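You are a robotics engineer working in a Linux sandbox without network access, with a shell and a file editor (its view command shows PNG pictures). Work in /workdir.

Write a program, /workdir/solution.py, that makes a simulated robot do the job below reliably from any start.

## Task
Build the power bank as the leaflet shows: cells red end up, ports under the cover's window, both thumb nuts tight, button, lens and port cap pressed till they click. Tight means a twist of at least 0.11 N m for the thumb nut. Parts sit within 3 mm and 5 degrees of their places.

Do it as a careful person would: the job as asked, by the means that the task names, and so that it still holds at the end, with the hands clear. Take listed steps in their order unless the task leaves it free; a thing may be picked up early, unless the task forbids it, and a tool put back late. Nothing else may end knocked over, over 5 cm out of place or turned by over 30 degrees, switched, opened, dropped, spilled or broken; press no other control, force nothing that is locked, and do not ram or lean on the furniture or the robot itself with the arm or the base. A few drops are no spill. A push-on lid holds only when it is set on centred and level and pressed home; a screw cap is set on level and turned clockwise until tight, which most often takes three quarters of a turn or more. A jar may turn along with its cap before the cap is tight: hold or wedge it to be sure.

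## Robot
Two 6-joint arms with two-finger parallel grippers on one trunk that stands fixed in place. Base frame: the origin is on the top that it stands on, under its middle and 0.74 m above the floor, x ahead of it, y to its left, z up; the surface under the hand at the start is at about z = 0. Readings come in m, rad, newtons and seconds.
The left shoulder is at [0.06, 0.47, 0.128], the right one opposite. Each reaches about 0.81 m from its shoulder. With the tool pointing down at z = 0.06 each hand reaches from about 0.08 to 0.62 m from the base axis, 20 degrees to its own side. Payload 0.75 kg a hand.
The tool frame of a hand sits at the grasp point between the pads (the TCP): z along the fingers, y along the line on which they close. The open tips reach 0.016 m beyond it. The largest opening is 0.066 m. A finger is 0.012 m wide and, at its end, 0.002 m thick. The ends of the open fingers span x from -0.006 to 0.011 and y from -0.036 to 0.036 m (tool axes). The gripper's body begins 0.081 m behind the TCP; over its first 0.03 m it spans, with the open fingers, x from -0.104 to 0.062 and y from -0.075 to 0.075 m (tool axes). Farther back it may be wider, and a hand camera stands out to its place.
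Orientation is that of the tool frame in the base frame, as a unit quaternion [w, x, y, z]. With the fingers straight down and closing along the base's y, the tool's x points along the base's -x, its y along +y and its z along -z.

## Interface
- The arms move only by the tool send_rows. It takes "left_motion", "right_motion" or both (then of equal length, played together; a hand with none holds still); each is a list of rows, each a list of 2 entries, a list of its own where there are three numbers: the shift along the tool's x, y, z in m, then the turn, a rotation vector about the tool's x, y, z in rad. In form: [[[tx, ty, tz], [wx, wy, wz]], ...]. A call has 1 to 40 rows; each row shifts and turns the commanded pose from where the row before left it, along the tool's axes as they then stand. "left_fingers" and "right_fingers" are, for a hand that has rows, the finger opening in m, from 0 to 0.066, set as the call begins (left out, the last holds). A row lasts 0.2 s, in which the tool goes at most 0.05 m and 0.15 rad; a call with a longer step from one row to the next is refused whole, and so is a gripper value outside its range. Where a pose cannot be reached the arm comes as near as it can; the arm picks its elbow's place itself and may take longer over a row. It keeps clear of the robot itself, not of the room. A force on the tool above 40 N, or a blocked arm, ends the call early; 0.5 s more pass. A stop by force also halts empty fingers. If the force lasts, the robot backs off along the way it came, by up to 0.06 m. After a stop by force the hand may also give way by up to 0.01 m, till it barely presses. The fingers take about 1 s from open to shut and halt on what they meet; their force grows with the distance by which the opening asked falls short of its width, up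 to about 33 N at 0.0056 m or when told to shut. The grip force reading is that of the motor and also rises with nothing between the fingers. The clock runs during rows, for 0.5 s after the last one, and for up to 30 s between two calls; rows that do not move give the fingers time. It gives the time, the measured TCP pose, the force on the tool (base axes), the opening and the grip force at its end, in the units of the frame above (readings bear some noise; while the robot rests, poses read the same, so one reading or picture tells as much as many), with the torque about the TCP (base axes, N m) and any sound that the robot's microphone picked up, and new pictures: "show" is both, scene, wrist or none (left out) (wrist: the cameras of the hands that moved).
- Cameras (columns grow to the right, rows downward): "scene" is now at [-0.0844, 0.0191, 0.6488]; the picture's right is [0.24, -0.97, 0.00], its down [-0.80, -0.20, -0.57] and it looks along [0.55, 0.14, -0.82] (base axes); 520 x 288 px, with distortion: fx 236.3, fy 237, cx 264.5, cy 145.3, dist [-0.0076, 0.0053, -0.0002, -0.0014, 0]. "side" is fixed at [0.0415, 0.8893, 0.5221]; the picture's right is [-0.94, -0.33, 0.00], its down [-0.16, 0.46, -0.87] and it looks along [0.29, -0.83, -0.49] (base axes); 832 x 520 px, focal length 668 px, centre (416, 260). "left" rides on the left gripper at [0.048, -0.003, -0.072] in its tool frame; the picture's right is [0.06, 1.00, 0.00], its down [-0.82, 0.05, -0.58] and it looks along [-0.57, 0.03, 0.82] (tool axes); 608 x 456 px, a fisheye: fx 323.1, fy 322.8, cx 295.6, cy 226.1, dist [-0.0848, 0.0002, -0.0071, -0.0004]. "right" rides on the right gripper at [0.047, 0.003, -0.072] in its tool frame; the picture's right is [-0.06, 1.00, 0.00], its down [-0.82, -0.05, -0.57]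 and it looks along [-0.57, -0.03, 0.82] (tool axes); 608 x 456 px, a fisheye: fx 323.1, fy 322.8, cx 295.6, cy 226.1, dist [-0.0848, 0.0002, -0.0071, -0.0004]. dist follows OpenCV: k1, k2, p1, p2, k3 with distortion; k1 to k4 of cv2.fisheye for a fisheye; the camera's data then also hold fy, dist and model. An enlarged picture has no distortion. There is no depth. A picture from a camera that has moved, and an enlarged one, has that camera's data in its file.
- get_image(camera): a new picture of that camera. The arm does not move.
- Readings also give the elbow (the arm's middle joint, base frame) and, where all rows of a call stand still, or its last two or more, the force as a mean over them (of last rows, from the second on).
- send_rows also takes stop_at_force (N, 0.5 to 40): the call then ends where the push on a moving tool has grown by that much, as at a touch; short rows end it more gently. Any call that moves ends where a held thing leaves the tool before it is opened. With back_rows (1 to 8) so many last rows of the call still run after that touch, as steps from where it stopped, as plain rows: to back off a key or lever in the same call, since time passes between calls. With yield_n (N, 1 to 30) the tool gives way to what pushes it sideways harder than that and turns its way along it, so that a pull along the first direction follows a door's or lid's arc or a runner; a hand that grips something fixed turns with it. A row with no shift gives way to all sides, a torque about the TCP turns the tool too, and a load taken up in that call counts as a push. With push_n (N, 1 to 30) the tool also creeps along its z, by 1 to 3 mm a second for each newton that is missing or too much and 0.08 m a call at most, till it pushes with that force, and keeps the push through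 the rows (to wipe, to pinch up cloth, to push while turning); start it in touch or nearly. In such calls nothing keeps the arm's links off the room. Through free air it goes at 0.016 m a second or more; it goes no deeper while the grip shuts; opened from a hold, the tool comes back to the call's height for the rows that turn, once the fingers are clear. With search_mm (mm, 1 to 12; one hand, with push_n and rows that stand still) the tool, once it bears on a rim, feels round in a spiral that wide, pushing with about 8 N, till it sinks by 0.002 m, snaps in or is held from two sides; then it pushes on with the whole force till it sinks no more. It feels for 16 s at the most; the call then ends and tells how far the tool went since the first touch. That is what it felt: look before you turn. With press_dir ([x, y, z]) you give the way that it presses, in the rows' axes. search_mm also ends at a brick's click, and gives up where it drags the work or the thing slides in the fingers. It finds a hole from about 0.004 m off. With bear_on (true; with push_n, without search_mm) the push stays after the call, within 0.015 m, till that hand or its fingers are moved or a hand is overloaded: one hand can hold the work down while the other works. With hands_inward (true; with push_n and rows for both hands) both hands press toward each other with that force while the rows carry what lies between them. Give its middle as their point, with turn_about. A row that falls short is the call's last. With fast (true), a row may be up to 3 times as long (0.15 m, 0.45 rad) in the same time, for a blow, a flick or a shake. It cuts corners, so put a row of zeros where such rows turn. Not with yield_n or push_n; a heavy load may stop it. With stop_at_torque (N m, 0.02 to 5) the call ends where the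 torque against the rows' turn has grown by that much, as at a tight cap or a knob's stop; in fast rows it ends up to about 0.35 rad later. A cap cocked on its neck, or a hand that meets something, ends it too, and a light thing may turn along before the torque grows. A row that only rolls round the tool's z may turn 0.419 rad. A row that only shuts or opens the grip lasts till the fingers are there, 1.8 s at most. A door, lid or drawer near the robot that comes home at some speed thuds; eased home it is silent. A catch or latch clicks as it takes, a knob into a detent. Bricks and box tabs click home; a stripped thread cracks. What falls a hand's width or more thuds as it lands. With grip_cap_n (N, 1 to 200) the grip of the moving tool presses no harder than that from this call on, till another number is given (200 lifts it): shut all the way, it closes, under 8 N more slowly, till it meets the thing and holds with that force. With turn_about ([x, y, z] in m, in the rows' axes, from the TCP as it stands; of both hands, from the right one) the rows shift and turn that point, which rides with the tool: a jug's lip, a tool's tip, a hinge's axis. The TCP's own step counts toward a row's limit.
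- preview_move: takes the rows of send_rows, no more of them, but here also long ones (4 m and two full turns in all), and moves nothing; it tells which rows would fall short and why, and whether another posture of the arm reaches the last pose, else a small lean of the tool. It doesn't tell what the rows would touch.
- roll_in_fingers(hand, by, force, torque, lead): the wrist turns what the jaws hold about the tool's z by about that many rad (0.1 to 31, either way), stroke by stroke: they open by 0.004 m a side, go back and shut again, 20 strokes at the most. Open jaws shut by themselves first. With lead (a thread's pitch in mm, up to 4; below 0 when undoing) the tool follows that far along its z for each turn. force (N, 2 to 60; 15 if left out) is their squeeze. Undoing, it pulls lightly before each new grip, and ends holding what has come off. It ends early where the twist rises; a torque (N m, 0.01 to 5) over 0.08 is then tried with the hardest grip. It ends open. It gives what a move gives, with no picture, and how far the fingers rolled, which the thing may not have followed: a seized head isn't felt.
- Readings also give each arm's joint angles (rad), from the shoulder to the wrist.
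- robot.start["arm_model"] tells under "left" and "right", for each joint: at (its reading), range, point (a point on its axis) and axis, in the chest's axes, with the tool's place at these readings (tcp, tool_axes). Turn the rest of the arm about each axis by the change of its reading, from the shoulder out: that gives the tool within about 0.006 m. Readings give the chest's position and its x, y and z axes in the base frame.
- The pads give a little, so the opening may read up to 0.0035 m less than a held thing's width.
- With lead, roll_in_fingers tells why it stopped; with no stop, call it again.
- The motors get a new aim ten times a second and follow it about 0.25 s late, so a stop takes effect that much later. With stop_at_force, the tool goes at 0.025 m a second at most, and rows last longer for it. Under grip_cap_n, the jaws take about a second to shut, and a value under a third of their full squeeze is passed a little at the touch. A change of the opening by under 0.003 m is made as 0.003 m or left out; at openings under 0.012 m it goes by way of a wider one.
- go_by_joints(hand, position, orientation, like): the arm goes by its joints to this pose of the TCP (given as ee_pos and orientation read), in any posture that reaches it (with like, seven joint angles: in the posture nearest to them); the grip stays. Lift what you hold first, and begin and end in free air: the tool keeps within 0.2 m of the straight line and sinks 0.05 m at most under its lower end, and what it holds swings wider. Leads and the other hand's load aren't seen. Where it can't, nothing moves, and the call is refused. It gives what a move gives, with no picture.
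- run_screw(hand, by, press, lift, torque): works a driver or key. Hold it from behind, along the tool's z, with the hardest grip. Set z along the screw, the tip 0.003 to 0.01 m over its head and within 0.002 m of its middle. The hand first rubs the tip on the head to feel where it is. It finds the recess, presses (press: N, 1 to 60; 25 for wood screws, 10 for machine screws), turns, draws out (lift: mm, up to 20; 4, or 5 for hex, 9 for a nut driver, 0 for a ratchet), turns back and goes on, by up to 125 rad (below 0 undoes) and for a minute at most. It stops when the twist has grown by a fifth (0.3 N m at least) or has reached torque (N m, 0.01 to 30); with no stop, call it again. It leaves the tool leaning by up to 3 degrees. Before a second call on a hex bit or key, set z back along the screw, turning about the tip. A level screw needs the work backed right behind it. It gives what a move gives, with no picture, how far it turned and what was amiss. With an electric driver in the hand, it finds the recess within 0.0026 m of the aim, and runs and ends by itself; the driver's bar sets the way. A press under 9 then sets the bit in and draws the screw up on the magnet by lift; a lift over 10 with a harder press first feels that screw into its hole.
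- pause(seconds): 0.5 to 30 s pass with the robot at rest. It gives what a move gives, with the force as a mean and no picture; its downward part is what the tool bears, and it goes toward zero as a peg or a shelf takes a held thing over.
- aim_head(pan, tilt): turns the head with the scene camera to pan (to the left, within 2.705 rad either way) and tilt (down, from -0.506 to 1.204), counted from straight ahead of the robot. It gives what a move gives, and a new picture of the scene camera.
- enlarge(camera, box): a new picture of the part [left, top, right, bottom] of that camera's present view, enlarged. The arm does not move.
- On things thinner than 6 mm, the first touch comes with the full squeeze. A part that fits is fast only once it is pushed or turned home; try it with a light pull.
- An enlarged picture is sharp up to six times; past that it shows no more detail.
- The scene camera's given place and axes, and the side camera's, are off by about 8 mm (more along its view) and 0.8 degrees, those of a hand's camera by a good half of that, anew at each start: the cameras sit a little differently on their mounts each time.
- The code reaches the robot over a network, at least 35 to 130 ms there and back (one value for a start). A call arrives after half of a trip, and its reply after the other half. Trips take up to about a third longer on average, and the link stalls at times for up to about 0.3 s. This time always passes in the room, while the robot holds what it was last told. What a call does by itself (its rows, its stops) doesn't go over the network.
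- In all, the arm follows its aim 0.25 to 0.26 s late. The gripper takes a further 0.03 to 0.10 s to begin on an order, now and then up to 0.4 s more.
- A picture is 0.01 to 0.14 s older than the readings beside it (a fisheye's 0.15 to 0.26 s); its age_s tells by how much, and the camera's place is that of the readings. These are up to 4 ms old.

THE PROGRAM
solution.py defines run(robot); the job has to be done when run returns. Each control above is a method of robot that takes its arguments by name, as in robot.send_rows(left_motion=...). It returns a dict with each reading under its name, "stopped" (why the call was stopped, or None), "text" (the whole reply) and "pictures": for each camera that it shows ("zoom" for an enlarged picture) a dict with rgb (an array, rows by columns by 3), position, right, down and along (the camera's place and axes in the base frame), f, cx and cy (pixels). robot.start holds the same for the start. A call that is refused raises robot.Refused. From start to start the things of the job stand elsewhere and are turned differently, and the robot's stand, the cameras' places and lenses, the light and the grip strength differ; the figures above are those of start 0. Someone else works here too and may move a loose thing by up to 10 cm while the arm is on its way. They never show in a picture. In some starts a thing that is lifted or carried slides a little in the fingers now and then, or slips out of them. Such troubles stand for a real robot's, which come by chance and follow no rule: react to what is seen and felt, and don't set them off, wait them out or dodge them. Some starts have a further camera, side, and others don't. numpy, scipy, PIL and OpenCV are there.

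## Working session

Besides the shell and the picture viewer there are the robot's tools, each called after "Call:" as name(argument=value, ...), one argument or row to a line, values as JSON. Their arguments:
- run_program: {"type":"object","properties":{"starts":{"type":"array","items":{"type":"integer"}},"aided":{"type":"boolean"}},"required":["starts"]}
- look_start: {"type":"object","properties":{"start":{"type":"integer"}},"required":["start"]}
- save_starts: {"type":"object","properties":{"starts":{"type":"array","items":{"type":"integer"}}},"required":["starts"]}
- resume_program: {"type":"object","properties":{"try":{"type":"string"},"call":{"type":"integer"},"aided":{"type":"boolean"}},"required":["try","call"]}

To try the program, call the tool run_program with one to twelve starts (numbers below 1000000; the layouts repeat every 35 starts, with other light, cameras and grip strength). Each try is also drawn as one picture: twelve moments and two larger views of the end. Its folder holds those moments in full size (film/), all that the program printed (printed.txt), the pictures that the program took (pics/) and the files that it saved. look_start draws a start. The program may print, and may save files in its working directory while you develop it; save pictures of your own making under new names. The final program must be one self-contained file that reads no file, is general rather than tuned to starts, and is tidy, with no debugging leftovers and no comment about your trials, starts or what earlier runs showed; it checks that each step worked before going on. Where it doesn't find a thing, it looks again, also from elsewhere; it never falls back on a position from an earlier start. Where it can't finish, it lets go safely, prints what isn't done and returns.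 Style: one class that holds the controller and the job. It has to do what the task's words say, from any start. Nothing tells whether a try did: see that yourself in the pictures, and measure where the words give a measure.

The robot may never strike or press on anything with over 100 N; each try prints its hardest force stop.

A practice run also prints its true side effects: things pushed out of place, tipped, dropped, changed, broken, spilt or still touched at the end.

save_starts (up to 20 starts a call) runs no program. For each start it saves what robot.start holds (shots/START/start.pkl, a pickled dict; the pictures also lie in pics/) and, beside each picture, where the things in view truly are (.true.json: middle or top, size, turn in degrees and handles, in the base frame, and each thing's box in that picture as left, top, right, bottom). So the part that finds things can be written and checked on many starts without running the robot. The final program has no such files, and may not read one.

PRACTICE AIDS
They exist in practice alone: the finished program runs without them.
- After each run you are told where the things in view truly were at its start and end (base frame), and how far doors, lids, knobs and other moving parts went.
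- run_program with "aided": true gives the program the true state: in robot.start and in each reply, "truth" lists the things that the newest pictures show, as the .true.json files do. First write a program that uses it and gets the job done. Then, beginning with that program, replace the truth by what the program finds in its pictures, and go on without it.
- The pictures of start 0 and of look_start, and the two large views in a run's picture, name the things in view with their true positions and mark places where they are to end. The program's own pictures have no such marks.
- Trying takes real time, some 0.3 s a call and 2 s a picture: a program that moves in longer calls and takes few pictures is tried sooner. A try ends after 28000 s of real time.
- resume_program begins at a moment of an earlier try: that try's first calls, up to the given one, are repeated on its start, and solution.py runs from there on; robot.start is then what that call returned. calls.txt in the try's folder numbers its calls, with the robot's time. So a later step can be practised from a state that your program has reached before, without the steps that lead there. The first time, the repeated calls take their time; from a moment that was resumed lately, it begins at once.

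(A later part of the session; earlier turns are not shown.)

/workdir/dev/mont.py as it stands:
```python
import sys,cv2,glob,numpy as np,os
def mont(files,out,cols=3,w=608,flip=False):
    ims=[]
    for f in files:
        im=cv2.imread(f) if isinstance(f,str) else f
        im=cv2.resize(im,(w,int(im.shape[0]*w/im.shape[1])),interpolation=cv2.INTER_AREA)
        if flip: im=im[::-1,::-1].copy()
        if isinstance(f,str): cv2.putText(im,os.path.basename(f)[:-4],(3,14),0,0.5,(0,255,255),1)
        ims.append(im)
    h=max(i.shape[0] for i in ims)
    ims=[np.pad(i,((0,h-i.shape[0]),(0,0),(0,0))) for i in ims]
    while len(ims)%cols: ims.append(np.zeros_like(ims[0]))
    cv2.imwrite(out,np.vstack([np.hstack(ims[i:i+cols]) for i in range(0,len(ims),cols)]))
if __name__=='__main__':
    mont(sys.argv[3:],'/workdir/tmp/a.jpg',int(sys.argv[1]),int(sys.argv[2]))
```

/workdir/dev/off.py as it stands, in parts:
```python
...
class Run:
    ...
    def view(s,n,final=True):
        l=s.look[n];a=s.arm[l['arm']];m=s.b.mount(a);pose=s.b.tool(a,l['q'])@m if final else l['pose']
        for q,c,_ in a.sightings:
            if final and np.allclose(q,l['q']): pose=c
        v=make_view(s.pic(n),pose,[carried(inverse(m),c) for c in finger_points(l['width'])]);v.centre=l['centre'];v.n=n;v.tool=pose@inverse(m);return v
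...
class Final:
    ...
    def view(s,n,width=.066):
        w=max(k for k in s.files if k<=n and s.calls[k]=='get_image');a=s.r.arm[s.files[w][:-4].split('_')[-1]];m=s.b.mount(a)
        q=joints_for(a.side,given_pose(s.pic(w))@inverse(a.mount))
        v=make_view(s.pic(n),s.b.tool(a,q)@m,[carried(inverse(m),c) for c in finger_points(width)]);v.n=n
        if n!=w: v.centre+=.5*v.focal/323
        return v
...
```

```bash
cd /workdir; grep -v "nudge\|line " runs/084_start169/log.txt | cut -c1-240 | tail -45; echo ======; grep -v "nudge\|line " runs/084_start166/log.txt | cut -c1-240 | tail -14; tail -25 runs/084_start169/calls.txt | cut -c1-220; cat dev/off.py; cat dev/t104.py
```

```text
162 identify spacer [ 207.5  -151.      5.93] ['spac t0 y180 z6 1.00 128', 'spac t90 y176 z6 0.65 36', 'spac t90 y-3 z6 0.65 36', 'spac t90 y177 z6 0.65 36', 'spac t90 y-6 z6 0.65 36']
162 survey case 413 405 54 y-0 t0; cage 448 276 28 y47 t0; cover 418 9 22 y0 t0; plate 251 10 22 y-0 t0; board 331 10 20 y-0 t0; cell 248 290 40 y90 t0; cell 248 340 40 y74 t0; cell 300 440 40 y-173 t0; cell 336 297 40 y-147 t0; cell 300 34
== s162: call 162 clock 272 cpu 57
162   level [np.float64(5.0)]
162 PLAN left cage fit 5.0 alpha 8 [448.02 275.96   8.  ] [308. 170.  16.] tilts 8 8
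167 measure cage [-0.1  -0.28  0.4  -2.85 -2.24  1.71] 1.0 1.0
172 at grip [ 0.46 -0.22  0.11 -1.24 10.19 -4.6 ]
173 shut 0.0455 [ 0.02  0.3   1.35 -5.8   6.17 -7.35]
176 TEXT {'heard': 'thud'} clock: 300.6 | left joints allow a turn about the tool's z of: [5.585, -0.349] | heard: thud
176 DROP cage 0.06858145307928387 [440.41 269.15 171.8 ]
216 mat [ 0.07 -0.29 -0.14  0.14 -0.32 -0.07] 0.82
224 identify cage [ 465.5  -211.     27.39] ['cage t67 y180 z32 0.43 -34', 'cage t67 y180 z32 0.42 -36', 'cage t60 y-0 z25 0.37 -80', 'cage t61 y178 z37 0.32 -81', 'cage t63 y-175 z41 0.22 -92']
233 identify cage [488.  35.  23.] ['cage t17 y76 z40 0.42 -38', 'cage t36 y89 z33 0.41 -40', 'cage t36 y89 z33 0.41 -40', 'cage t27 y91 z31 0.40 -48', 'cage t42 y89 z36 0.38 -54']
242 identify cage [ 464.   -194.5    27.39] ['cage t79 y180 z32 0.48 -15', 'cage t79 y180 z32 0.48 -17', 'cage t79 y-180 z32 0.48 -17', 'cage t79 y-180 z32 0.48 -17', 'cage t79 y180 z32 0.47 -19']
250 identify cage [ 491.   -194.5    27.39] ['cage t77 y-179 z33 0.40 -48', 'cage t75 y178 z35 0.33 -76', 'cage t79 y-175 z27 0.26 -103', 'cage t79 y-175 z27 0.25 -105', 'cage t50 y0 z40 0.31 -123']
250 survey case 413 405 54 y-0 t0; cover 418 10 22 y0 t0; plate 251 10 22 y-0 t0; board 331 10 20 y-0 t0; cell 248 290 40 y87 t0; cell 248 340 40 y63 t0; cell 300 440 40 y-176 t0; cell 300 340 40 y5 t0; cell 336 297 40 y-134 t0; cell 248 38
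== s250: call 250 clock 511 cpu 291
333 mat [ 0.06 -0.31 -0.13  0.24 -0.39 -0.05] 0.83
342 identify cage [486.5 296.   23. ] ['cage t81 y-55 z31 0.93 322', 'cage t81 y-55 z31 0.93 322', 'cage t81 y-55 z31 0.93 322', 'cage t81 y-55 z31 0.93 322', 'cage t81 y-55 z31 0.93 322']
342 survey case 413 405 54 y-0 t0; cage 483 296 31 y28 t81; cover 418 10 22 y-0 t0; plate 251 10 22 y-0 t0; board 331 10 21 y-0 t0; cell 248 290 40 y149 t0; cell 248 340 40 y63 t0; cell 300 440 40 y179 t0; cell 300 340 40 y18 t0; cell 336 2
== s342: call 342 clock 680 cpu 427
342   level [np.float64(-999.5)]
342   level [np.float64(2.6)]
342 PLAN left cage shift 2.6 alpha 60 [499.02 307.09  27.6 ] [410.  250.   19.5] tilts 22 30
347 measure cage [ 0.03  0.04 -0.24  2.27 -2.2   0.2 ] 1.0 1.0
355 at grip [-0.95  0.84  2.41 -2.29  0.93 -0.21]
356 shut 0.0434 [-0.92  1.45 -1.43  0.45 -1.3   2.13]
363 held cage [-0.33  1.87  5.31 28.54 21.25 35.35] 0.38 from plan [  0.17   1.28   4.82   0.49 -28.4   41.34]
367 set [-0.35 -0.75  1.47  5.26 -0.19 -0.67] [-8.7  8.9  4.5]
378 identify cage [409.65 259.16  38.34] ['cage t90 y-176 z32 0.93 288', 'cage t90 y-176 z32 0.93 288', 'cage t90 y-176 z32 0.93 288', 'cage t90 y-176 z32 0.93 288', 'cage t90 y-176 z32 0.93 288']
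378   level [np.float64(-999.5)]
378   level [np.float64(3.5)]
378 PLAN left cage shift 3.5 alpha 90 [407.73 252.76  31.5 ] [241.34 545.    46.14] tilts 0 60
382 measure cage [ 0.39  0.26 -0.28 -1.3   4.12  3.88] 1.0 1.0
386 at grip [-1.13 -0.72 -0.74  8.04  5.64 -7.44]
387 shut 0.0395 [ -1.36  -0.4   -0.65   8.05   5.74 -10.14]
392 held cage [  0.18  -0.03  -0.32  -5.13 -10.49  -0.32] 1.0 from plan [ 0.71  1.17  0.35  8.49 -6.61 -4.55]
396 set [ 0.4   0.88  0.26 -3.17 10.33 -0.  ] [-9.  -3.7  2.3]
406 identify cage [250.22 550.82  28.97] ['cage t0 y180 z20 0.99 474', 'cage t0 y180 z20 0.99 474', 'cage t0 y180 z20 0.99 474', 'cage t0 y180 z20 0.99 474', 'cage t0 y180 z20 0.99 474']
406   level [np.float64(5.1)]
406 PLAN left cage fit 5.1 alpha 8 [263.43 558.65   0.  ] [308. 170.  16.] tilts 8 8
410 measure cage [-0.08 -0.23  0.11  1.24 -0.16 -1.52] 1.0 1.0
  [414] stopped: stopped in row 7 (left hand): the force on the tool passed its limit at 40 N (the readings are from after the stop); the commanded pose is now the mea
414 at grip [  0.85   5.19 -13.74 -38.03 -12.48  -9.09]
415 shut 0.0 [  0.38   5.41 -13.78 -39.45 -14.13  -8.27]
======
295   level [np.float64(5.0)]
295 PLAN left case fit 5.0 alpha 0 [288.95 307.32  16.24] [308. 170.  16.] tilts 17 0
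299 measure case [ 0.28  0.16  0.19 -0.57 -2.87 -0.75] 0.83 0.84
303 at grip [-0.59  1.39  1.47  3.73  9.09  1.57]
304 shut 0.0578 [-0.92  1.15  1.63  4.19  9.17  2.66]
307 DROP case -0.12108231969966832 [294.24 304.82 186.13]
347 mat [ 0.33 -0.4  -0.05  0.2  -0.34 -0.02] 0.93
356 identify cell [351.5  236.    17.04] ['cell t90 y47 z17 0.93 136', 'cell t90 y47 z17 0.92 134', 'cell t90 y-133 z17 0.77 88', 'cell t90 y48 z22 0.47 9', 'cell t80 y-132 z23 0.42 -30']
364 identify lens [428.  108.5  14. ] ['lens t0 y180 z14 0.99 94', 'lens t180 y-65 z14 0.74 62', 'lens t81 y-162 z17 0.68 34', 'lens t90 y-180 z16 0.61 22', 'lens t98 y18 z17 0.60 22']
364 survey cage 419 269 28 y1 t0; cover 418 10 22 y0 t0; plate 252 10 22 y0 t0; board 331 10 21 y-0 t0; cell 248 289 40 y113 t0; cell 248 340 40 y92 t0; cell 300 340 40 y-1 t0; cell 248 389 40 y175 t0; cell 340 468 40 y-92 t0; cell 300 390 
== s364: call 364 clock 682 cpu 259
446 mat [ 0.1  -0.37  0.04  0.11 -0.38  0.13] 0.9
446 survey cage 419 269 28 y0 t0; cover 418 10 22 y-0 t0; plate 251 10 22 y0 t0; board 331 10 21 y-0 t0; cell 248 290 40 y113 t0; cell 300 340 40 y21 t0; cell 248 340 40 y52 t0; cell 340 468 40 y-62 t0; cell 248 389 40 y173 t0; cell 300 390
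== s446: call 446 clock 792 cpu 326
393 836.4 s send_rows
394 838.2 s send_rows
395 840.0 s send_rows
396 841.9 s send_rows
397 842.9 s send_rows
398 844.1 s send_rows
399 850.0 s send_rows
400 851.1 s pause
401 851.2 s get_image
402 851.3 s enlarge
403 856.4 s send_rows
404 857.5 s pause
405 857.6 s get_image
406 857.7 s enlarge
407 886.4 s send_rows
408 887.5 s pause
409 887.6 s get_image
410 887.8 s enlarge
411 889.1 s send_rows
412 890.9 s send_rows
413 892.7 s send_rows
414 894.9 s send_rows
415 896.3 s send_rows
416 897.7 s send_rows
417 899.1 s send_rows
import sys,glob,json,pickle,os,time;sys.path.insert(0,'/workdir/dev')
from main import *
from harness import Un,KINDS
from mont import mont
np.set_printoptions(precision=2,suppress=True,linewidth=200)
class Run:
    def __init__(s,d):
        s.d=d=d if '/' in d else sorted(glob.glob('/workdir/runs/'+d))[-1];s.__dict__.update(Un(open(d+'/dev.pkl','rb')).load());s.b=PowerBankBuilder.__new__(PowerBankBuilder);s.b.strokes=0;s.b.leaflet=frame((.505,.15,0));s.arm={a.name:a for a in s.arms};s.look={l['n']:l for l in s.looks}
        fs=sorted(glob.glob(d+'/pics/*.png'),key=lambda f:int(os.path.basename(f).split('_')[0]));ns=[c[0] for c in s.calls if c[1] in('get_image','enlarge','aim_head')];s.files=dict(zip(ns[::-1],fs[::-1]))
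        s.start=int(d.split('start')[-1].split('_')[0])
    def pic(s,n):
        f=s.files[n];p=json.load(open(f[:-4]+'.json'));p['rgb']=cv2.imread(f)[...,::-1].copy();return p
    def view(s,n,final=True):
        l=s.look[n];a=s.arm[l['arm']];m=s.b.mount(a);pose=s.b.tool(a,l['q'])@m if final else l['pose']
        for q,c,_ in a.sightings:
            if final and np.allclose(q,l['q']): pose=c
        v=make_view(s.pic(n),pose,[carried(inverse(m),c) for c in finger_points(l['width'])]);v.centre=l['centre'];v.n=n;v.tool=pose@inverse(m);return v
    def truth(s):
        th=json.load(open(f'/workdir/shots/{s.start%35}/pics/000_scene.true.json'))['things']
        o=[x for x in th if x['name']=='contact plate'][0]['centre'][1]-.01
        for x in th: x['centre'][1]-=o
        return th
def draw(v,model=None,pose=None,scale=1,im=None,col=(255,0,255),mask=False):
    if im is None: im=cv2.resize(v.rgb[...,::-1],None,fx=scale,fy=scale,interpolation=cv2.INTER_CUBIC)
    if mask:
        for c in cv2.findContours(v.clear,cv2.RETR_LIST,cv2.CHAIN_APPROX_NONE)[0]: cv2.polylines(im,[(c*scale).astype(np.int32)],True,(0,255,255),1)
    if model is not None:
        e,p,n=edges_in(v,model,np.eye(4) if pose is None else pose)
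        for q in p: cv2.circle(im,tuple(np.round(((q+.5)*scale-.5)*8).astype(int)),8,col,-1,cv2.LINE_AA,3)
    return im
def plan_view(v,z,lo,hi,g):
    p=grid(lo,hi,g,z);return (*mosaic(v if isinstance(v,list) else [v],p),p)
def ortho(v,c,z,w,h,grain,gain=1):
    im,ok,_=plan_view(v,z,(c[0]-w/2,c[1]-h/2),(c[0]+w/2,c[1]+h/2),grain);return np.clip(im[::-1,::-1,::-1]*gain*(.5+.5*ok[::-1,::-1,None]),0,255).astype(np.uint8)

def recal(r,ns=None):
    for a in r.arms:
        ls=[l for l in r.looks if l['arm']==a.name and l['box'] is None];vs=[r.view(l['n']) for l in ls];a.sightings=[]
        for l,v in zip(ls,vs):
            a.q=l['q'];r.b.look=lambda arm:v;r.b.sight_mat(a,np.eye(18)*1e-9)
        r.b.solve_calibration(a);r.b.solve_calibration(a)
        print(a.name,len(a.sightings),np.array([gap(r.b.tool(a,q)@r.b.mount(a),cam) for q,cam,w in a.sightings]).std(0)*1000);a.sightings=[]

class Final:
    """A final-file run's pictures, with the calibration of a dev run on the same start."""
    def __init__(s,d,dev):
        s.r=Run(dev);s.b=s.r.b;s.d=d='/workdir/runs/'+d
        s.calls={int(l.split()[0]):l.split()[-1] for l in open(d+'/calls.txt')}
        ns=[n for n,c in s.calls.items() if c in('get_image','enlarge','aim_head')]
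        fs=sorted(glob.glob(d+'/pics/*.png'),key=lambda f:int(os.path.basename(f).split('_')[0]));s.files=dict(zip(ns[::-1],fs[::-1]))
    def pic(s,n):
        f=s.files[n];p=json.load(open(f[:-4]+'.json'));p['rgb']=cv2.imread(f)[...,::-1].copy();return p
    def view(s,n,width=.066):
        w=max(k for k in s.files if k<=n and s.calls[k]=='get_image');a=s.r.arm[s.files[w][:-4].split('_')[-1]];m=s.b.mount(a)
        q=joints_for(a.side,given_pose(s.pic(w))@inverse(a.mount))
        v=make_view(s.pic(n),s.b.tool(a,q)@m,[carried(inverse(m),c) for c in finger_points(width)]);v.n=n
        if n!=w: v.centre+=.5*v.focal/323
        return v
    def wides(s,a,b): return [s.view(n) for n in sorted(s.files) if a<=n<=b and s.calls[n]=='get_image' and s.calls.get(n+1)!='enlarge']
from off import *
import glob
seen=set()
for f in sorted(glob.glob('/workdir/runs/*/ck_0.pkl')+glob.glob('/workdir/runs/*/ck_13.pkl'))[::-1]:
    s=int(f.split('start')[1].split('/')[0].split('_')[0])%35;k=f.split('ck_')[1][:-4]
    if (s,k) in seen: continue
    try: n,d=Un(open(f,'rb')).load()
    except Exception as e: continue
    b=PowerBankBuilder.__new__(PowerBankBuilder);b.leaflet=frame((.505,.15,0));b.__dict__.update(d);b.note=lambda *w:None
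    for a in b.arms: a.barred=[]
    st=STAGES[int(k)];p=[p for p in b.parts if p.kind is st.kind]
    if not p: continue
    seen.add((s,k));t=time.time()
    try: pl=b.plan(st,0);print(s,st.kind.name,'fit' if pl.stage else 'SHIFT '+pl.part.kind.name,'w%.0f r%.1f'%(1000*pl.grip.width,1000*pl.rating),'%.0fs'%(time.time()-t),end=' | ',flush=True)
    except Mishap as m: print(s,k,m)
```

```bash
cd /workdir; tail -22 runs/084_start169/log.txt | cut -c1-420; cat > dev/t106.py <<'E'
from off import *
r=Run('084_start169')
ims=[]
for n in (401,405,409,410):
    v=r.view(n);ims.append(cv2.resize(v.rgb[...,::-1],(608,456)))
cv2.imwrite('/workdir/tmp/b.jpg',np.vstack([np.hstack(ims[:2]),np.hstack(ims[2:])]))
for l in r.looks[-4:]: print(l['n'],l['q'])
E
cd dev; python3 t106.py
```

```text
386    nudge [ 0.   46.22  0.    0.    0.    0.  ] [-0.54 44.79 -0.41  0.28 -3.09  0.1 ]
386 at grip [-1.13 -0.72 -0.74  8.04  5.64 -7.44]
387 shut 0.0395 [ -1.36  -0.4   -0.65   8.05   5.74 -10.14]
392 held cage [  0.18  -0.03  -0.32  -5.13 -10.49  -0.32] 1.0 from plan [ 0.71  1.17  0.35  8.49 -6.61 -4.55]
394    nudge [0. 0. 0. 0. 0. 0.] [-0.55 -0.01 -0.31 -1.24 -0.54 -2.95]
394 line 0 [1.92 1.11 0.  ] -4.9
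395    nudge [  0.   -12.43   0.     1.06  12.05   0.  ] [-1.36  0.01 -1.75 -1.34 10.34 -2.02]
395 line 1 [ 0.49  1.13 -0.  ] -2.8
396    nudge [ 0.   68.98  0.    0.    0.    0.  ] [ 0.2  69.46 -0.14  0.6   1.9   1.57]
396 set [ 0.4   0.88  0.26 -3.17 10.33 -0.  ] [-9.  -3.7  2.3]
406 identify cage [250.22 550.82  28.97] ['cage t0 y180 z20 0.99 474', 'cage t0 y180 z20 0.99 474', 'cage t0 y180 z20 0.99 474', 'cage t0 y180 z20 0.99 474', 'cage t0 y180 z20 0.99 474']
406   level [np.float64(5.1)]
406 PLAN left cage fit 5.1 alpha 8 [263.43 558.65   0.  ] [308. 170.  16.] tilts 8 8
410 measure cage [-0.08 -0.23  0.11  1.24 -0.16 -1.52] 1.0 1.0
412    nudge [0. 0. 0. 0. 0. 0.] [ -6.14   0.56   0.39   5.    -4.19 -13.05]
412 line 0 [ 0.33  1.26 -0.  ] -0.7
413    nudge [ 0.   -0.    0.    7.15  2.7   0.  ] [-0.23  0.29 -1.09  7.03  4.89  2.04]
413 line 1 [-0.17  0.09  0.03] -0.7
  [414] stopped: stopped in row 7 (left hand): the force on the tool passed its limit at 40 N (the readings are from after the stop); the commanded pose is now the mea
414    nudge [ 0.   79.32  0.    0.    0.    0.  ] [  2.8   32.27 -12.92  -1.97  16.54  -1.39]
414 at grip [  0.85   5.19 -13.74 -38.03 -12.48  -9.09]
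415 shut 0.0 [  0.38   5.41 -13.78 -39.45 -14.13  -8.27]
405 [-0.65 -0.44  2.45 -0.13  1.1  -1.7 ]
406 [-0.65 -0.44  2.45 -0.13  1.1  -1.7 ]
409 [-0.24 -0.29  2.43 -0.21  1.03 -1.25]
410 [-0.24 -0.29  2.43 -0.21  1.03 -1.25]
```

View /workdir/tmp/b.jpg

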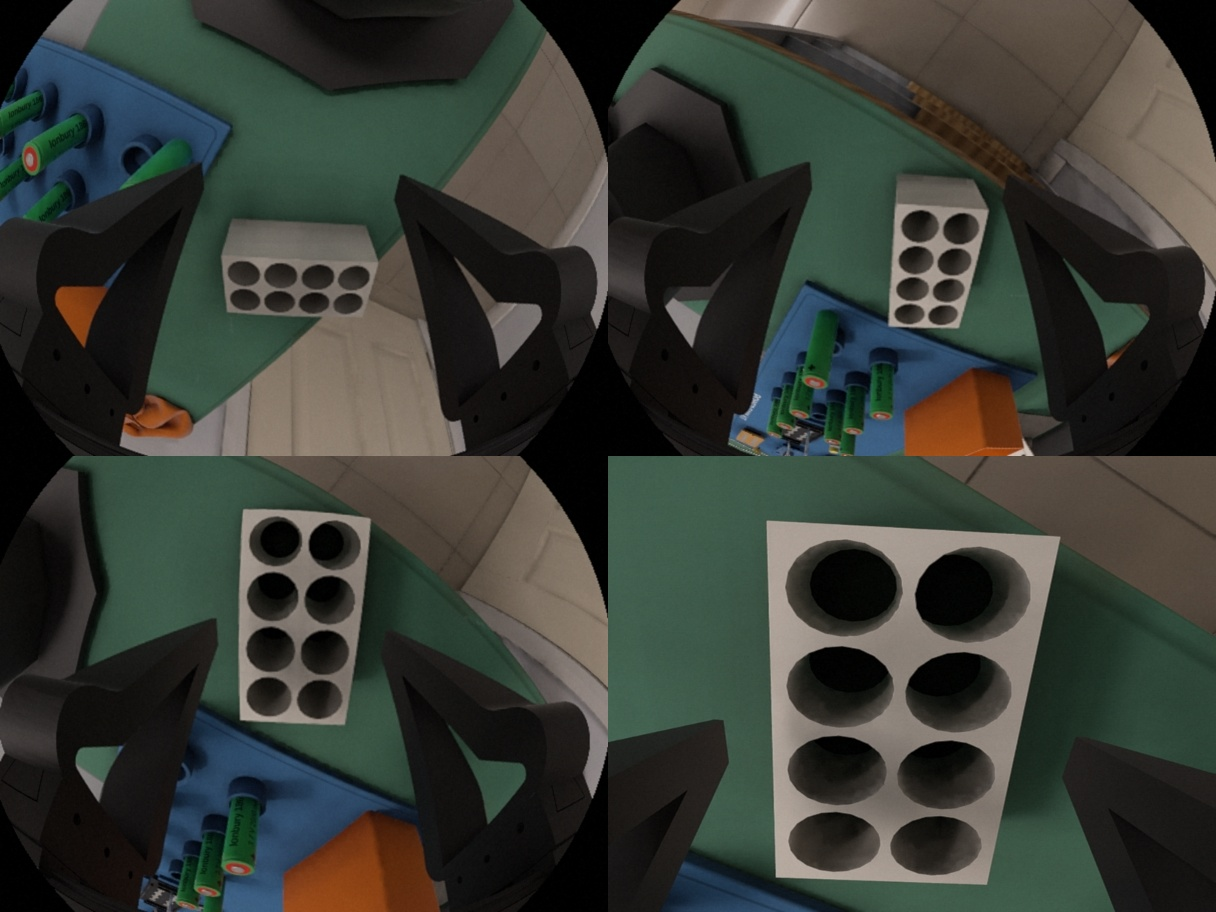

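```bash
cd /workdir; sed -n 1,468p src/a_geom.py
```

```text
"""Builds the power bank of the leaflet with two soft arms and their hand cameras.

All places are in the frame of the kit's mat (z up, the long sides along y). The
head camera finds the mat roughly; each hand camera then calibrates its own arm
against the mat. Every part is found by its colour and measured by fitting its
edges, once where it lies and once more in the hand.
"""
from contextlib import suppress
from itertools import zip_longest
from types import SimpleNamespace

import cv2
import numpy as np
from scipy.spatial import KDTree
from scipy.spatial.transform import Rotation

MM = 0.001
DEG = np.pi / 180
UP = np.array([0.0, 0.0, 1.0])
AROUND = np.r_[np.eye(3), -np.eye(3)]

# ---------------------------------------------------------------- frames


def frame(place=(0, 0, 0), turn=(0, 0, 0)):
    """A rigid transform from a place and a rotation vector."""
    pose = np.eye(4)
    pose[:3, :3] = cv2.Rodrigues(np.array(turn, float))[0]
    pose[:3, 3] = place
    return pose


def shifted(pose, x=0.0, y=0.0, z=0.0):
    return frame((x, y, z)) @ pose


def inverse(pose):
    out = np.eye(4)
    out[:3, :3] = pose[:3, :3].T
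    out[:3, 3] = -out[:3, :3] @ pose[:3, 3]
    return out


def turn_of(pose):
    return Rotation.from_matrix(pose[:3, :3]).as_rotvec()


def yaw_of(pose):
    return np.arctan2(pose[1, 0] - pose[0, 1], pose[0, 0] + pose[1, 1])


def tilt_of(pose):
    return np.arccos(np.clip(pose[2, 2], -1, 1))


def gap(start, end):
    """The shift and the turn from one pose to another, in the axes they are given in."""
    return np.r_[end[:3, 3] - start[:3, 3], turn_of(end[:3, :3] @ start[:3, :3].T)]


def step(start, end):
    """The same in the axes of the first pose."""
    return gap(np.eye(4), inverse(start) @ end)


def between(start, end, part):
    shift, turn = np.split(gap(start, end) * part, 2)
    pose = frame(turn=turn) @ start
    pose[:3, 3] = start[:3, 3] + shift
    return pose


def carried(pose, points):
    return np.asarray(points) @ pose[:3, :3].T + pose[:3, 3]


def slopes(function, values):
    """The pose that a function gives and its derivative by each of the values."""
    pose = function(values)
    columns = [gap(pose, function(values + 1e-6 * unit)) for unit in np.eye(len(values))]
    return pose, np.array(columns).T / 1e-6


def tool_pose(place, yaw, lean=0.0, tip=0.0):
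    """Fingers down. At yaw 0 the camera is on the -x side; a lean lowers it."""
    return frame(place, (0, 0, yaw)) @ frame(turn=(0, np.pi - lean, 0)) @ frame(turn=(tip, 0, 0))


# ---------------------------------------------------------------- the arms

SHOULDER = np.array([0.06, 0.47, 0.1268])
UPPER_ARM = (0.05955, 0.0, 0.3)
FOREARM, HAND = 0.3, 0.1985
JOINT_LOW = np.array([-2.9, -1.7, 0.25, -2.8, 0.25, -2.95])
JOINT_HIGH = np.array([2.9, 1.15, 3.0, 2.8, 2.15, 2.95])
OPEN, LEAST_CHANGE = 0.066, 0.003         # of the fingers' opening
PAD = np.array([0.0025, 0.0, 0.011])      # where the fingers touch what they hold, in the tool frame
TIP = np.array([0.0025, 0.0, 0.0165])     # and the middle of their ends
FINGER_CORNERS = np.array([(x, y, z) for z, xs, ys in ((16.5, (-4.5, 9.5), (0, 2.8)), (-28, (-24, 25), (2.5, 22)),
                                                       (-50, (-29, 30), (3.5, 27))) for x in xs for y in ys]) * MM
HAND_CORNERS = np.array([(x, y, z) for xs, ys, z in (((0.03, 0.064), 0.02, -0.068), ((-0.104, 0.062), 0.075, -0.081))
                         for x in xs for y in (ys, -ys)])


def forward(side, q):
    """The tool's pose in the robot's base frame at six joint angles. Side is 1 for left and -1 for right."""
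    pose = frame(SHOULDER * (1, side, 1), (0, 0, -side * q[0])) @ frame(turn=(0, q[1], 0))
    pose = pose @ frame(UPPER_ARM, (0, q[2], 0)) @ frame((0, 0, FOREARM), (0, 0, -side * q[3]))
    return pose @ frame(turn=(0, q[4], 0)) @ frame((0, 0, HAND), (0, 0, -side * q[5]))


def joints_for(side, pose):
    """The reverse: the joint angles, with the elbow up."""
    wrist = pose[:3, 3] - HAND * pose[:3, 2] - SHOULDER * (1, side, 1)
    upper, kink = np.linalg.norm(UPPER_ARM), np.arctan2(UPPER_ARM[0], UPPER_ARM[2])
    bend = np.arccos(np.clip((wrist @ wrist - upper ** 2 - FOREARM ** 2) / (2 * upper * FOREARM), -1, 1))
    heading = np.arctan2(wrist[1], wrist[0])
    shoulder = (np.arctan2(np.hypot(wrist[0], wrist[1]), wrist[2]) - kink
                - np.arctan2(FOREARM * np.sin(bend), upper + FOREARM * np.cos(bend)))
    forearm = frame(turn=(0, 0, heading)) @ frame(turn=(0, shoulder + bend + kink, 0))
    rest = forearm[:3, :3].T @ pose[:3, :3]
    return np.array([-side * heading, shoulder, bend + kink, -side * np.arctan2(rest[1, 2], rest[0, 2]),
                     np.arccos(np.clip(rest[2, 2], -1, 1)), -side * np.arctan2(rest[2, 1], -rest[2, 0])])


def friction_lag(side, q, way):
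    """How far each joint stays behind its aim after moving the given way (-1, 0 or 1)."""
    radius = np.linalg.norm((forward(side, q)[:3, 3] - SHOULDER * (1, side, 1))[:2])
    width = np.array([0.003, 0.003 + 0.038 * radius, 0.008, 0.0025, 0.004, 0.0035])
    return way * width - (0, 0.052 * radius, 0.007, 0, 0, 0)


def finger_points(opening):
    """The corners of the two fingers, in the tool frame."""
    corners = FINGER_CORNERS + (0, opening / 2, 0)
    return corners, corners * (1, -1, 1)


def way_out(pose):
    """The way, as nearly up as it can be, in which the fingers slide along what lies between them."""
    across = pose[:3, 1]
    upward = UP - across[2] * across * (abs(across[2]) > 0.3)
    return upward / np.linalg.norm(upward)


def foot_clearance(side, q, opening):
    """How much farther the hand is from its arm's foot than the robot demands."""
    spheres = [(0, 0, 0.03), (0, opening / 2, -0.049), (0, -opening / 2, -0.049), (-0.007, 0, -0.114)]
    points = carried(forward(side, q), spheres)
    return (np.linalg.norm(points - (0.052, side * SHOULDER[1], 0.039), axis=1) - (0.126, 0.159, 0.159, 0.194)).min()


def hand_distance(points, narrowest, widest):
    """How far points in the tool frame are from the hand, as its fingers go between two openings."""
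    x, y, back = points[:, 0], np.abs(points[:, 1]), TIP[2] - points[:, 2]
    fingers = np.max([-back, 0.92 * (np.abs(x - PAD[0]) - 0.007 - np.minimum(0.42 * back, 0.023)),
                      narrowest / 2 - y, 0.92 * (y - widest / 2 - 0.0028 - 0.43 * back)], axis=0)
    camera = np.max([0.0845 - back, np.abs(x - 0.047) - 0.017, y - 0.02], axis=0)
    body = np.max([0.0975 - back, np.abs(x + 0.021) - 0.083, y - 0.075], axis=0)
    return np.min([fingers, camera, body], axis=0)


# ---------------------------------------------------------------- cameras


def make_view(picture, pose, hidden=()):
    """A picture with its lens and pose. Hidden holds corner sets, in the camera's frame, of what blocks it."""
    model = picture.get("model")
    view = SimpleNamespace(
        pose=pose, any_step=0.0, model=model, dist=picture.get("dist"), rgb=np.asarray(picture["rgb"], np.uint8),
        focal=np.array([picture["f"], picture.get("fy", picture["f"])]),
        centre=np.array([picture["cx"], picture["cy"]], float))
    view.smooth = cv2.GaussianBlur(view.rgb.astype(np.float32), (0, 0), 0.7)
    view.clear = np.zeros(view.rgb.shape[:2], np.uint8)
    view.clear[3:-3, 3:-3] = 1
    if model == "fisheye":
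        rows, columns = np.indices(view.clear.shape)
        view.clear[np.hypot(columns - view.centre[0], rows - view.centre[1]) > 0.92 * view.focal[0]] = 0
    for corners in hidden:
        hide(view, corners)
    return view


def hide(view, corners):
    """Masks out what lies behind the hull of these points of the camera's frame."""
    corners = corners[corners[:, 2] > 0.01]
    if len(corners) > 2:
        order = cv2.convexHull((corners[:, :2] / corners[:, 2:]).astype(np.float32), returnPoints=False)[:, 0]
        border = np.linspace(corners[order], corners[np.roll(order, -1)], 8, endpoint=False, axis=1).reshape(-1, 3)
        cv2.fillPoly(view.clear, [np.clip(pixels(view, border, np.eye(4)), -9999, 9999).astype(np.int32)], 0)


def conceal(views, points):
    for view in views:
        hide(view, carried(inverse(view.pose), points))


def given_pose(picture):
    pose = frame(picture["position"])
    axes = np.array([picture["right"], picture["down"], picture["along"]]).T
    pose[:3, :3] = Rotation.from_matrix(axes).as_matrix()
    return pose


def pixels(view, points, pose=None):
    """Where points appear in a view."""
    local = carried(inverse(view.pose if pose is None else pose), points)
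    if view.model == "fisheye":
        off_axis = np.maximum(np.hypot(local[..., 0], local[..., 1]), 1e-9)
        angle = np.minimum(np.arctan2(off_axis, local[..., 2]), 1.3)
        flat = local[..., :2] * (angle * np.polyval([*view.dist[::-1], 1], angle ** 2) / off_axis)[..., None]
    else:
        flat = local[..., :2] / np.maximum(local[..., 2:], 1e-3)
        if view.model == "radial":
            flat = flat * np.polyval([*view.dist[1::-1], 1], np.minimum((flat ** 2).sum(-1, keepdims=True), 4))
    return flat * view.focal + view.centre


def sample(image, spots, blend=cv2.INTER_LINEAR):
    grid = spots.reshape(len(spots), -1, 2).astype(np.float32)
    return cv2.remap(image, grid, None, blend).reshape(spots.shape[:-1] + image.shape[2:])


def in_sight(view, spots):
    return sample(view.clear, spots, cv2.INTER_NEAREST) > 0


# ---------------------------------------------------------------- edges
# An edge sample is a row of twelve: its place, its direction, the way to the inside,
# and the colour by which the inside exceeds the outside.

BRIGHT = np.array([0.33, 0.33, 0.33])
REDDER = np.array([1.0, 0.0, 0.0])
WARM = np.array([0.7, 0.0, -0.7])
RED = np.array([0.7, -0.7, 0.0])
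GREEN = np.array([0.0, 0.7, -0.7])
BLACK = np.array([0.0, -0.5, -0.8])


def edge_rows(places, directions, inward, colour):
    return np.hstack([np.broadcast_to(column, np.shape(places)) for column in (places, directions, inward, colour)])


def circle(radius, count=24, centre=(0, 0)):
    """A plan outline: points and their outward normals."""
    angles = (np.arange(count) + 0.5) * 2 * np.pi / count
    outward = np.c_[np.cos(angles), np.sin(angles), np.zeros(count)]
    return radius * outward + (*centre, 0), outward


def rectangle(half_x, half_y, spacing=3 * MM, centre=(0, 0), corner=1 * MM):
    points, normals = [], []
    for outward, reach, half in (((1, 0), half_x, half_y), ((0, 1), half_y, half_x),
                                 ((-1, 0), half_x, half_y), ((0, -1), half_y, half_x)):
        for along in np.linspace(corner - half, half - corner, max(2, int(2 * half / spacing))):
            points.append((outward[0] * reach - outward[1] * along, outward[1] * reach + outward[0] * along, 0))
            normals.append((*outward, 0))
    return np.array(points) + (*centre, 0), np.array(normals, float)


def rim(outline, height, colour):
    """The edge samples of a level outline."""
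    points, outward = outline
    return edge_rows(points + height * UP, np.cross(UP, outward), -outward, colour)


def silhouette(outline, bottom, top, colour, eye, fillet=0.0):
    """The upper and lower border of an upright prism with rounded edges, as the eye sees it."""
    points, outward = outline
    out, borders = ((eye - points) * outward).sum(1), []
    for height, way in ((top, 1), (bottom, -1)):
        over = way * (eye[2] - height)
        slant = np.arctan2(np.abs(out), abs(over))[:, None]
        edges = rim(outline, height, colour)
        edges[:, :3] += fillet * ((np.cos(slant) - 1) * outward + way * (np.sin(slant) - 1) * UP)
        edges[:, 6:9] -= way * UP
        borders.append(edges[(out > 0) != (over > 0)])
    return np.vstack(borders)


def flanks(radius, bottom, top, colour, eye, count=12, centre=(0, 0)):
    """The two sides of an upright cylinder, as the eye sees them."""
    toward = eye[:2] - centre
    distance = np.linalg.norm(toward)
    if distance < 1.5 * radius:
        return np.zeros((0, 12))
    angles = np.arctan2(toward[1], toward[0]) + np.arccos(radius / distance) * np.repeat((1, -1), count)
    outward = np.c_[np.cos(angles), np.sin(angles), 0 * angles]
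    heights = np.tile(np.linspace(bottom, top, count), 2)[:, None]
    return edge_rows(radius * outward + (*centre, 0) + heights * UP, UP, -outward, colour)


def cylinder(radius, bottom, top, colour, eye, fillet=0.0, centre=(0, 0)):
    count = int(np.clip((top - bottom) / (1.5 * MM), 3, 20))
    return np.vstack([silhouette(circle(radius, 32, centre), bottom, top, colour, eye, fillet),
                      flanks(radius, bottom + MM, top - MM, colour, eye, count, centre)])


def block(half_x, half_y, bottom, top, colour, eye, rounding=0.2 * MM):
    """The outline of an upright block with rounded corners, as the eye sees it."""
    edges = [silhouette(rectangle(half_x, half_y, corner=rounding + MM), bottom, top, colour, eye)]
    for corner in ((1, 1), (1, -1), (-1, 1), (-1, -1)):
        sides = flanks(rounding, bottom + MM, top - MM, colour, eye, int((top - bottom) / (3 * MM)),
                       (np.array([half_x, half_y]) - rounding) * corner)
        edges.append(sides[np.all(sides[:, 6:8] * corner < 0, axis=1)])
    return np.vstack(edges)


def clear_of(edges, eye, radius, bottom, top):
    """The samples that the eye sees neither before nor behind an upright cylinder."""
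    sight = (eye - edges[:, :3]) / np.linalg.norm(eye - edges[:, :3], axis=1, keepdims=True)
    line = edges[:, None, :3] + np.linspace(-0.02, 0.02, 41)[:, None] * sight[:, None]
    inside = (np.hypot(line[..., 0], line[..., 1]) < radius) & (line[..., 2] > bottom) & (line[..., 2] < top)
    return edges[~inside.any(axis=1)]


def past(edges, eye, half_x, half_y, height):
    """The samples that the eye sees neither before nor behind a level rectangle."""
    crossings = edges[:, :2] + (eye[:2] - edges[:, :2]) * (height - edges[:, 2:3]) / (eye[2] - edges[:, 2:3])
    return edges[np.any(np.abs(crossings) > (half_x, half_y), axis=1)]


def placed(pose, edges):
    """Edge samples, carried to a pose."""
    turn = pose[:3, :3].T
    return np.hstack([carried(pose, edges[:, :3]), edges[:, 3:6] @ turn, edges[:, 6:9] @ turn, edges[:, 9:]])


def edges_in(view, model, pose):
    """The model's samples that the view shows, with their pixels and their inward normals there."""
    camera = inverse(pose) @ view.pose
    edges = model(camera[:3, 3])
    spots = pixels(view, edges[:, :3], camera)
    seen = in_sight(view, spots) & ((edges[:, :3] - camera[:3, 3]) @ camera[:3, 2] > 0.02)
    edges, spots = edges[seen], spots[seen]
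    along = pixels(view, edges[:, :3] + 1e-4 * edges[:, 3:6], camera) - spots
    inward = pixels(view, edges[:, :3] + 1e-4 * edges[:, 6:9], camera) - spots
    normals = along[:, ::-1] * (1, -1) / (np.linalg.norm(along, axis=1, keepdims=True) + 1e-12)
    return edges, spots, normals * np.sign((normals * inward).sum(1, keepdims=True))


def nearest_steps(view, edges, spots, normals, reach):
    """For each sample, how far along its normal the picture has its colour step, and whether it has one."""
    offsets = np.arange(-np.ceil(reach) - 1.5, np.ceil(reach) + 1.6, 0.5)
    lines = spots[:, None] + offsets[:, None] * normals[:, None]
    profile = sample(view.smooth, lines)
    change, offsets = profile[:, 4:] - profile[:, :-4], offsets[2:-2]
    rise = np.maximum((change * edges[:, None, 9:]).sum(2), view.any_step * np.linalg.norm(change, axis=2))
    weighted = np.sqrt(np.maximum(rise, 0)) * np.exp(-0.3 * (offsets / reach) ** 2)
    peak = (rise[:, 1:-1] >= rise[:, :-2]) & (rise[:, 1:-1] >= rise[:, 2:])
    best = np.argmax(weighted[:, 1:-1] * peak, axis=1) + 1
    each = np.arange(len(edges))
    before, top, after = rise[each, best - 1], rise[each, best], rise[each, best + 1]
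    found = peak[each, best - 1] & (top > 5)
    return offsets[best] + 0.25 * (before - after) / np.minimum(before - 2 * top + after, -1e-6), found


def edge_misses(views, model, pose, pixel_reach, reach):
    """For the samples that have an edge within reach: how each moves with the pose, its miss and
    the reach, in pixels. Also gives the number of samples in sight."""
    found_rows, total = [np.zeros((0, 8))], 0
    for view in views:
        edges, spots, normals = edges_in(view, model, pose)
        if len(edges):
            camera = inverse(pose) @ view.pose
            distance = np.median(np.linalg.norm(edges[:, :3] - camera[:3, 3], axis=1))
            width = pixel_reach + reach * view.focal[0] / distance
            miss, found = nearest_steps(view, edges, spots, normals, width)
            moved = pixels(view, edges[:, None, :3] + 1e-5 * np.eye(3), camera) - spots[:, None]
            slope = (moved * normals[:, None]).sum(2) / 1e-5
            found_rows.append(np.c_[slope, np.cross(edges[:, :3], slope), miss, np.full(len(miss), width)][found])
            total += len(edges)
    rows = np.vstack(found_rows)
    return rows[:, :6], rows[:, 6], rows[:, 7], total


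def fit(views, model, pose, spread, reach):
    """Fits a model's pose to the views, from a pose that is off by about spread (six, in the mat's axes).

    Reach is how far off the edges may be at first. Gives the pose, the information that the pictures
    hold about it, the share of the model's samples that have an edge, and their lead over the others.
    """
    axes = np.kron(np.eye(2), pose[:3, :3])
    first, prior = pose, axes.T @ np.diag(np.asarray(spread, float) ** -2) @ axes
    for narrowing in (1, 0.7, 0.45, 0.3, 0.15, 0.05, 0):
        rows, misses, widths, _ = edge_misses(views, model, pose, 1.5, 0.15 * MM + narrowing * reach)
        change, so_far = np.zeros(6), step(first, pose)
        for _ in range(4):
            weights = 1 / (1 + (4 * (misses - rows @ change) / widths) ** 2) / (0.3 * widths) ** 2
            information = rows.T @ (rows * weights[:, None])
            change = np.linalg.solve(information + prior, rows.T @ (weights * misses) - prior @ so_far)
        pose = pose @ frame(change[:3], change[3:])
    _, misses, widths, total = edge_misses(views, model, pose, 1.0, 0.5 * MM)
    hits = (np.abs(misses) < 0.6 * widths).sum()
    return SimpleNamespace(pose=pose, information=information, count=total,
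                           share=hits / max(total, 12), lead=2 * hits - total)


def scan(view, model, poses, reach, count=4):
    """Slides each pose over the table by up to reach and gives the poses whose edges match best."""
    distance = np.linalg.norm(poses[0][:3, 3] - view.pose[:3, 3])
    pitch = max(1.5 * distance / view.focal[0], reach / 18)
    blur = pitch * view.focal[0] / distance
    image = cv2.GaussianBlur(view.smooth, (0, 0), 0.7 * blur)
    axis = np.arange(-np.ceil(reach / pitch), np.ceil(reach / pitch) + 1) * pitch
    shifts = np.array([(x, y, 0) for x in axis for y in axis])
    ranked = []
    for pose in poses:
        edges, _, normals = edges_in(view, model, pose)
        thin = slice(None, None, 1 + len(edges) // 250)
        edges, normals = placed(pose, edges[thin]), normals[thin]
        if len(edges) < 6:
            continue
        spots = pixels(view, edges[:, None, :3] + shifts)
        across = 1.2 * blur * normals[:, None]
        rise = ((sample(image, spots + across) - sample(image, spots - across)) * edges[:, None, 9:]).sum(2)
        score = (np.tanh(rise / 25) * in_sight(view, spots)).mean(0).reshape(len(axis), -1).astype(np.float32)
        for index in np.flatnonzero(score == cv2.dilate(score, np.ones((5, 5)))):
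            ranked.append((score.flat[index], shifted(pose, *shifts[index])))
    return [pose for _, pose in sorted(ranked, key=lambda entry: -entry[0])[:count]]


def grid(low, high, grain, height=0.0):
    xs, ys = np.meshgrid(np.arange(low[0], high[0], grain), np.arange(low[1], high[1], grain), indexing="ij")
    return np.dstack([xs, ys, np.full_like(xs, height)])


def mosaic(views, places):
    """The colours of places, mostly from the nearest and steepest views, and which of the places are in sight."""
    total, weights = 0.0, 0.0
    for view in views:
        spots, ray = pixels(view, places), view.pose[:3, 3] - places
        weight = in_sight(view, spots) * (ray @ view.pose[:3, 2] < 0) * (ray[..., 2] / (ray ** 2).sum(2)) ** 3
        total, weights = total + weight[..., None] * sample(view.smooth, spots), weights + weight
    return total / (weights[..., None] + 1e-9), weights > 0


def matches(views, model, rests, floor, count):
    """Tries a model, in each of its resting poses, all over the floor (a grid of places) and gives
    the best matches of its outline, as seen from above, with the mosaic at the outline's height."""
    grain, margin, size = floor[1, 0, 0] - floor[0, 0, 0], 55, floor.shape[:2]
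    gradients, rises = {}, {}
    best, chosen = np.zeros(size, np.float32), np.zeros(size, int)
    for index, rest in enumerate(rests):
        edges = placed(rest, model(carried(inverse(rest), UP)))
        edges = edges[np.abs(edges[:, 5]) < 0.7]
        edges = edges[::1 + len(edges) // 130]
        level = round(np.median(edges[:, 2]) / (4 * MM))
        if level not in gradients:
            colours, shown = mosaic(views, floor + 4 * MM * level * UP)
            inside = cv2.erode(shown.astype(np.uint8), np.ones((3, 3)))[..., None]
            gradients[level] = [slope * inside for slope in np.gradient(colours, axis=(0, 1))]
        score = np.zeros(size, np.float32)
        normals = np.cross(edges[:, 3:6], UP)
        normals *= np.sign((normals * edges[:, 6:9]).sum(1, keepdims=True))
        headings = np.round(np.arctan2(normals[:, 1], normals[:, 0]) / (np.pi / 8)) % 16 * np.pi / 8
        for (i, j), heading, colour in zip(np.round(edges[:, :2] / grain).astype(int) + margin, headings, edges[:, 9:]):
            key = level, heading, tuple(colour)
            if key not in rises:
                rise = (np.cos(heading) * gradients[level][0] + np.sin(heading) * gradients[level][1]) @ colour
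                rises[key] = np.pad(np.tanh(rise / 12).astype(np.float32), margin)
            score += rises[key][i:i + size[0], j:j + size[1]]
        score /= len(edges)
        chosen[score > best] = index
        best = np.maximum(best, score)
    peaks = np.argwhere((best == cv2.dilate(best, np.ones((9, 9)))) & (best > 0.1))
    peaks = peaks[np.argsort(-best[tuple(peaks.T)])[:count]]
    return [(best[i, j], shifted(rests[chosen[i, j]], *floor[i, j])) for i, j in peaks]
```

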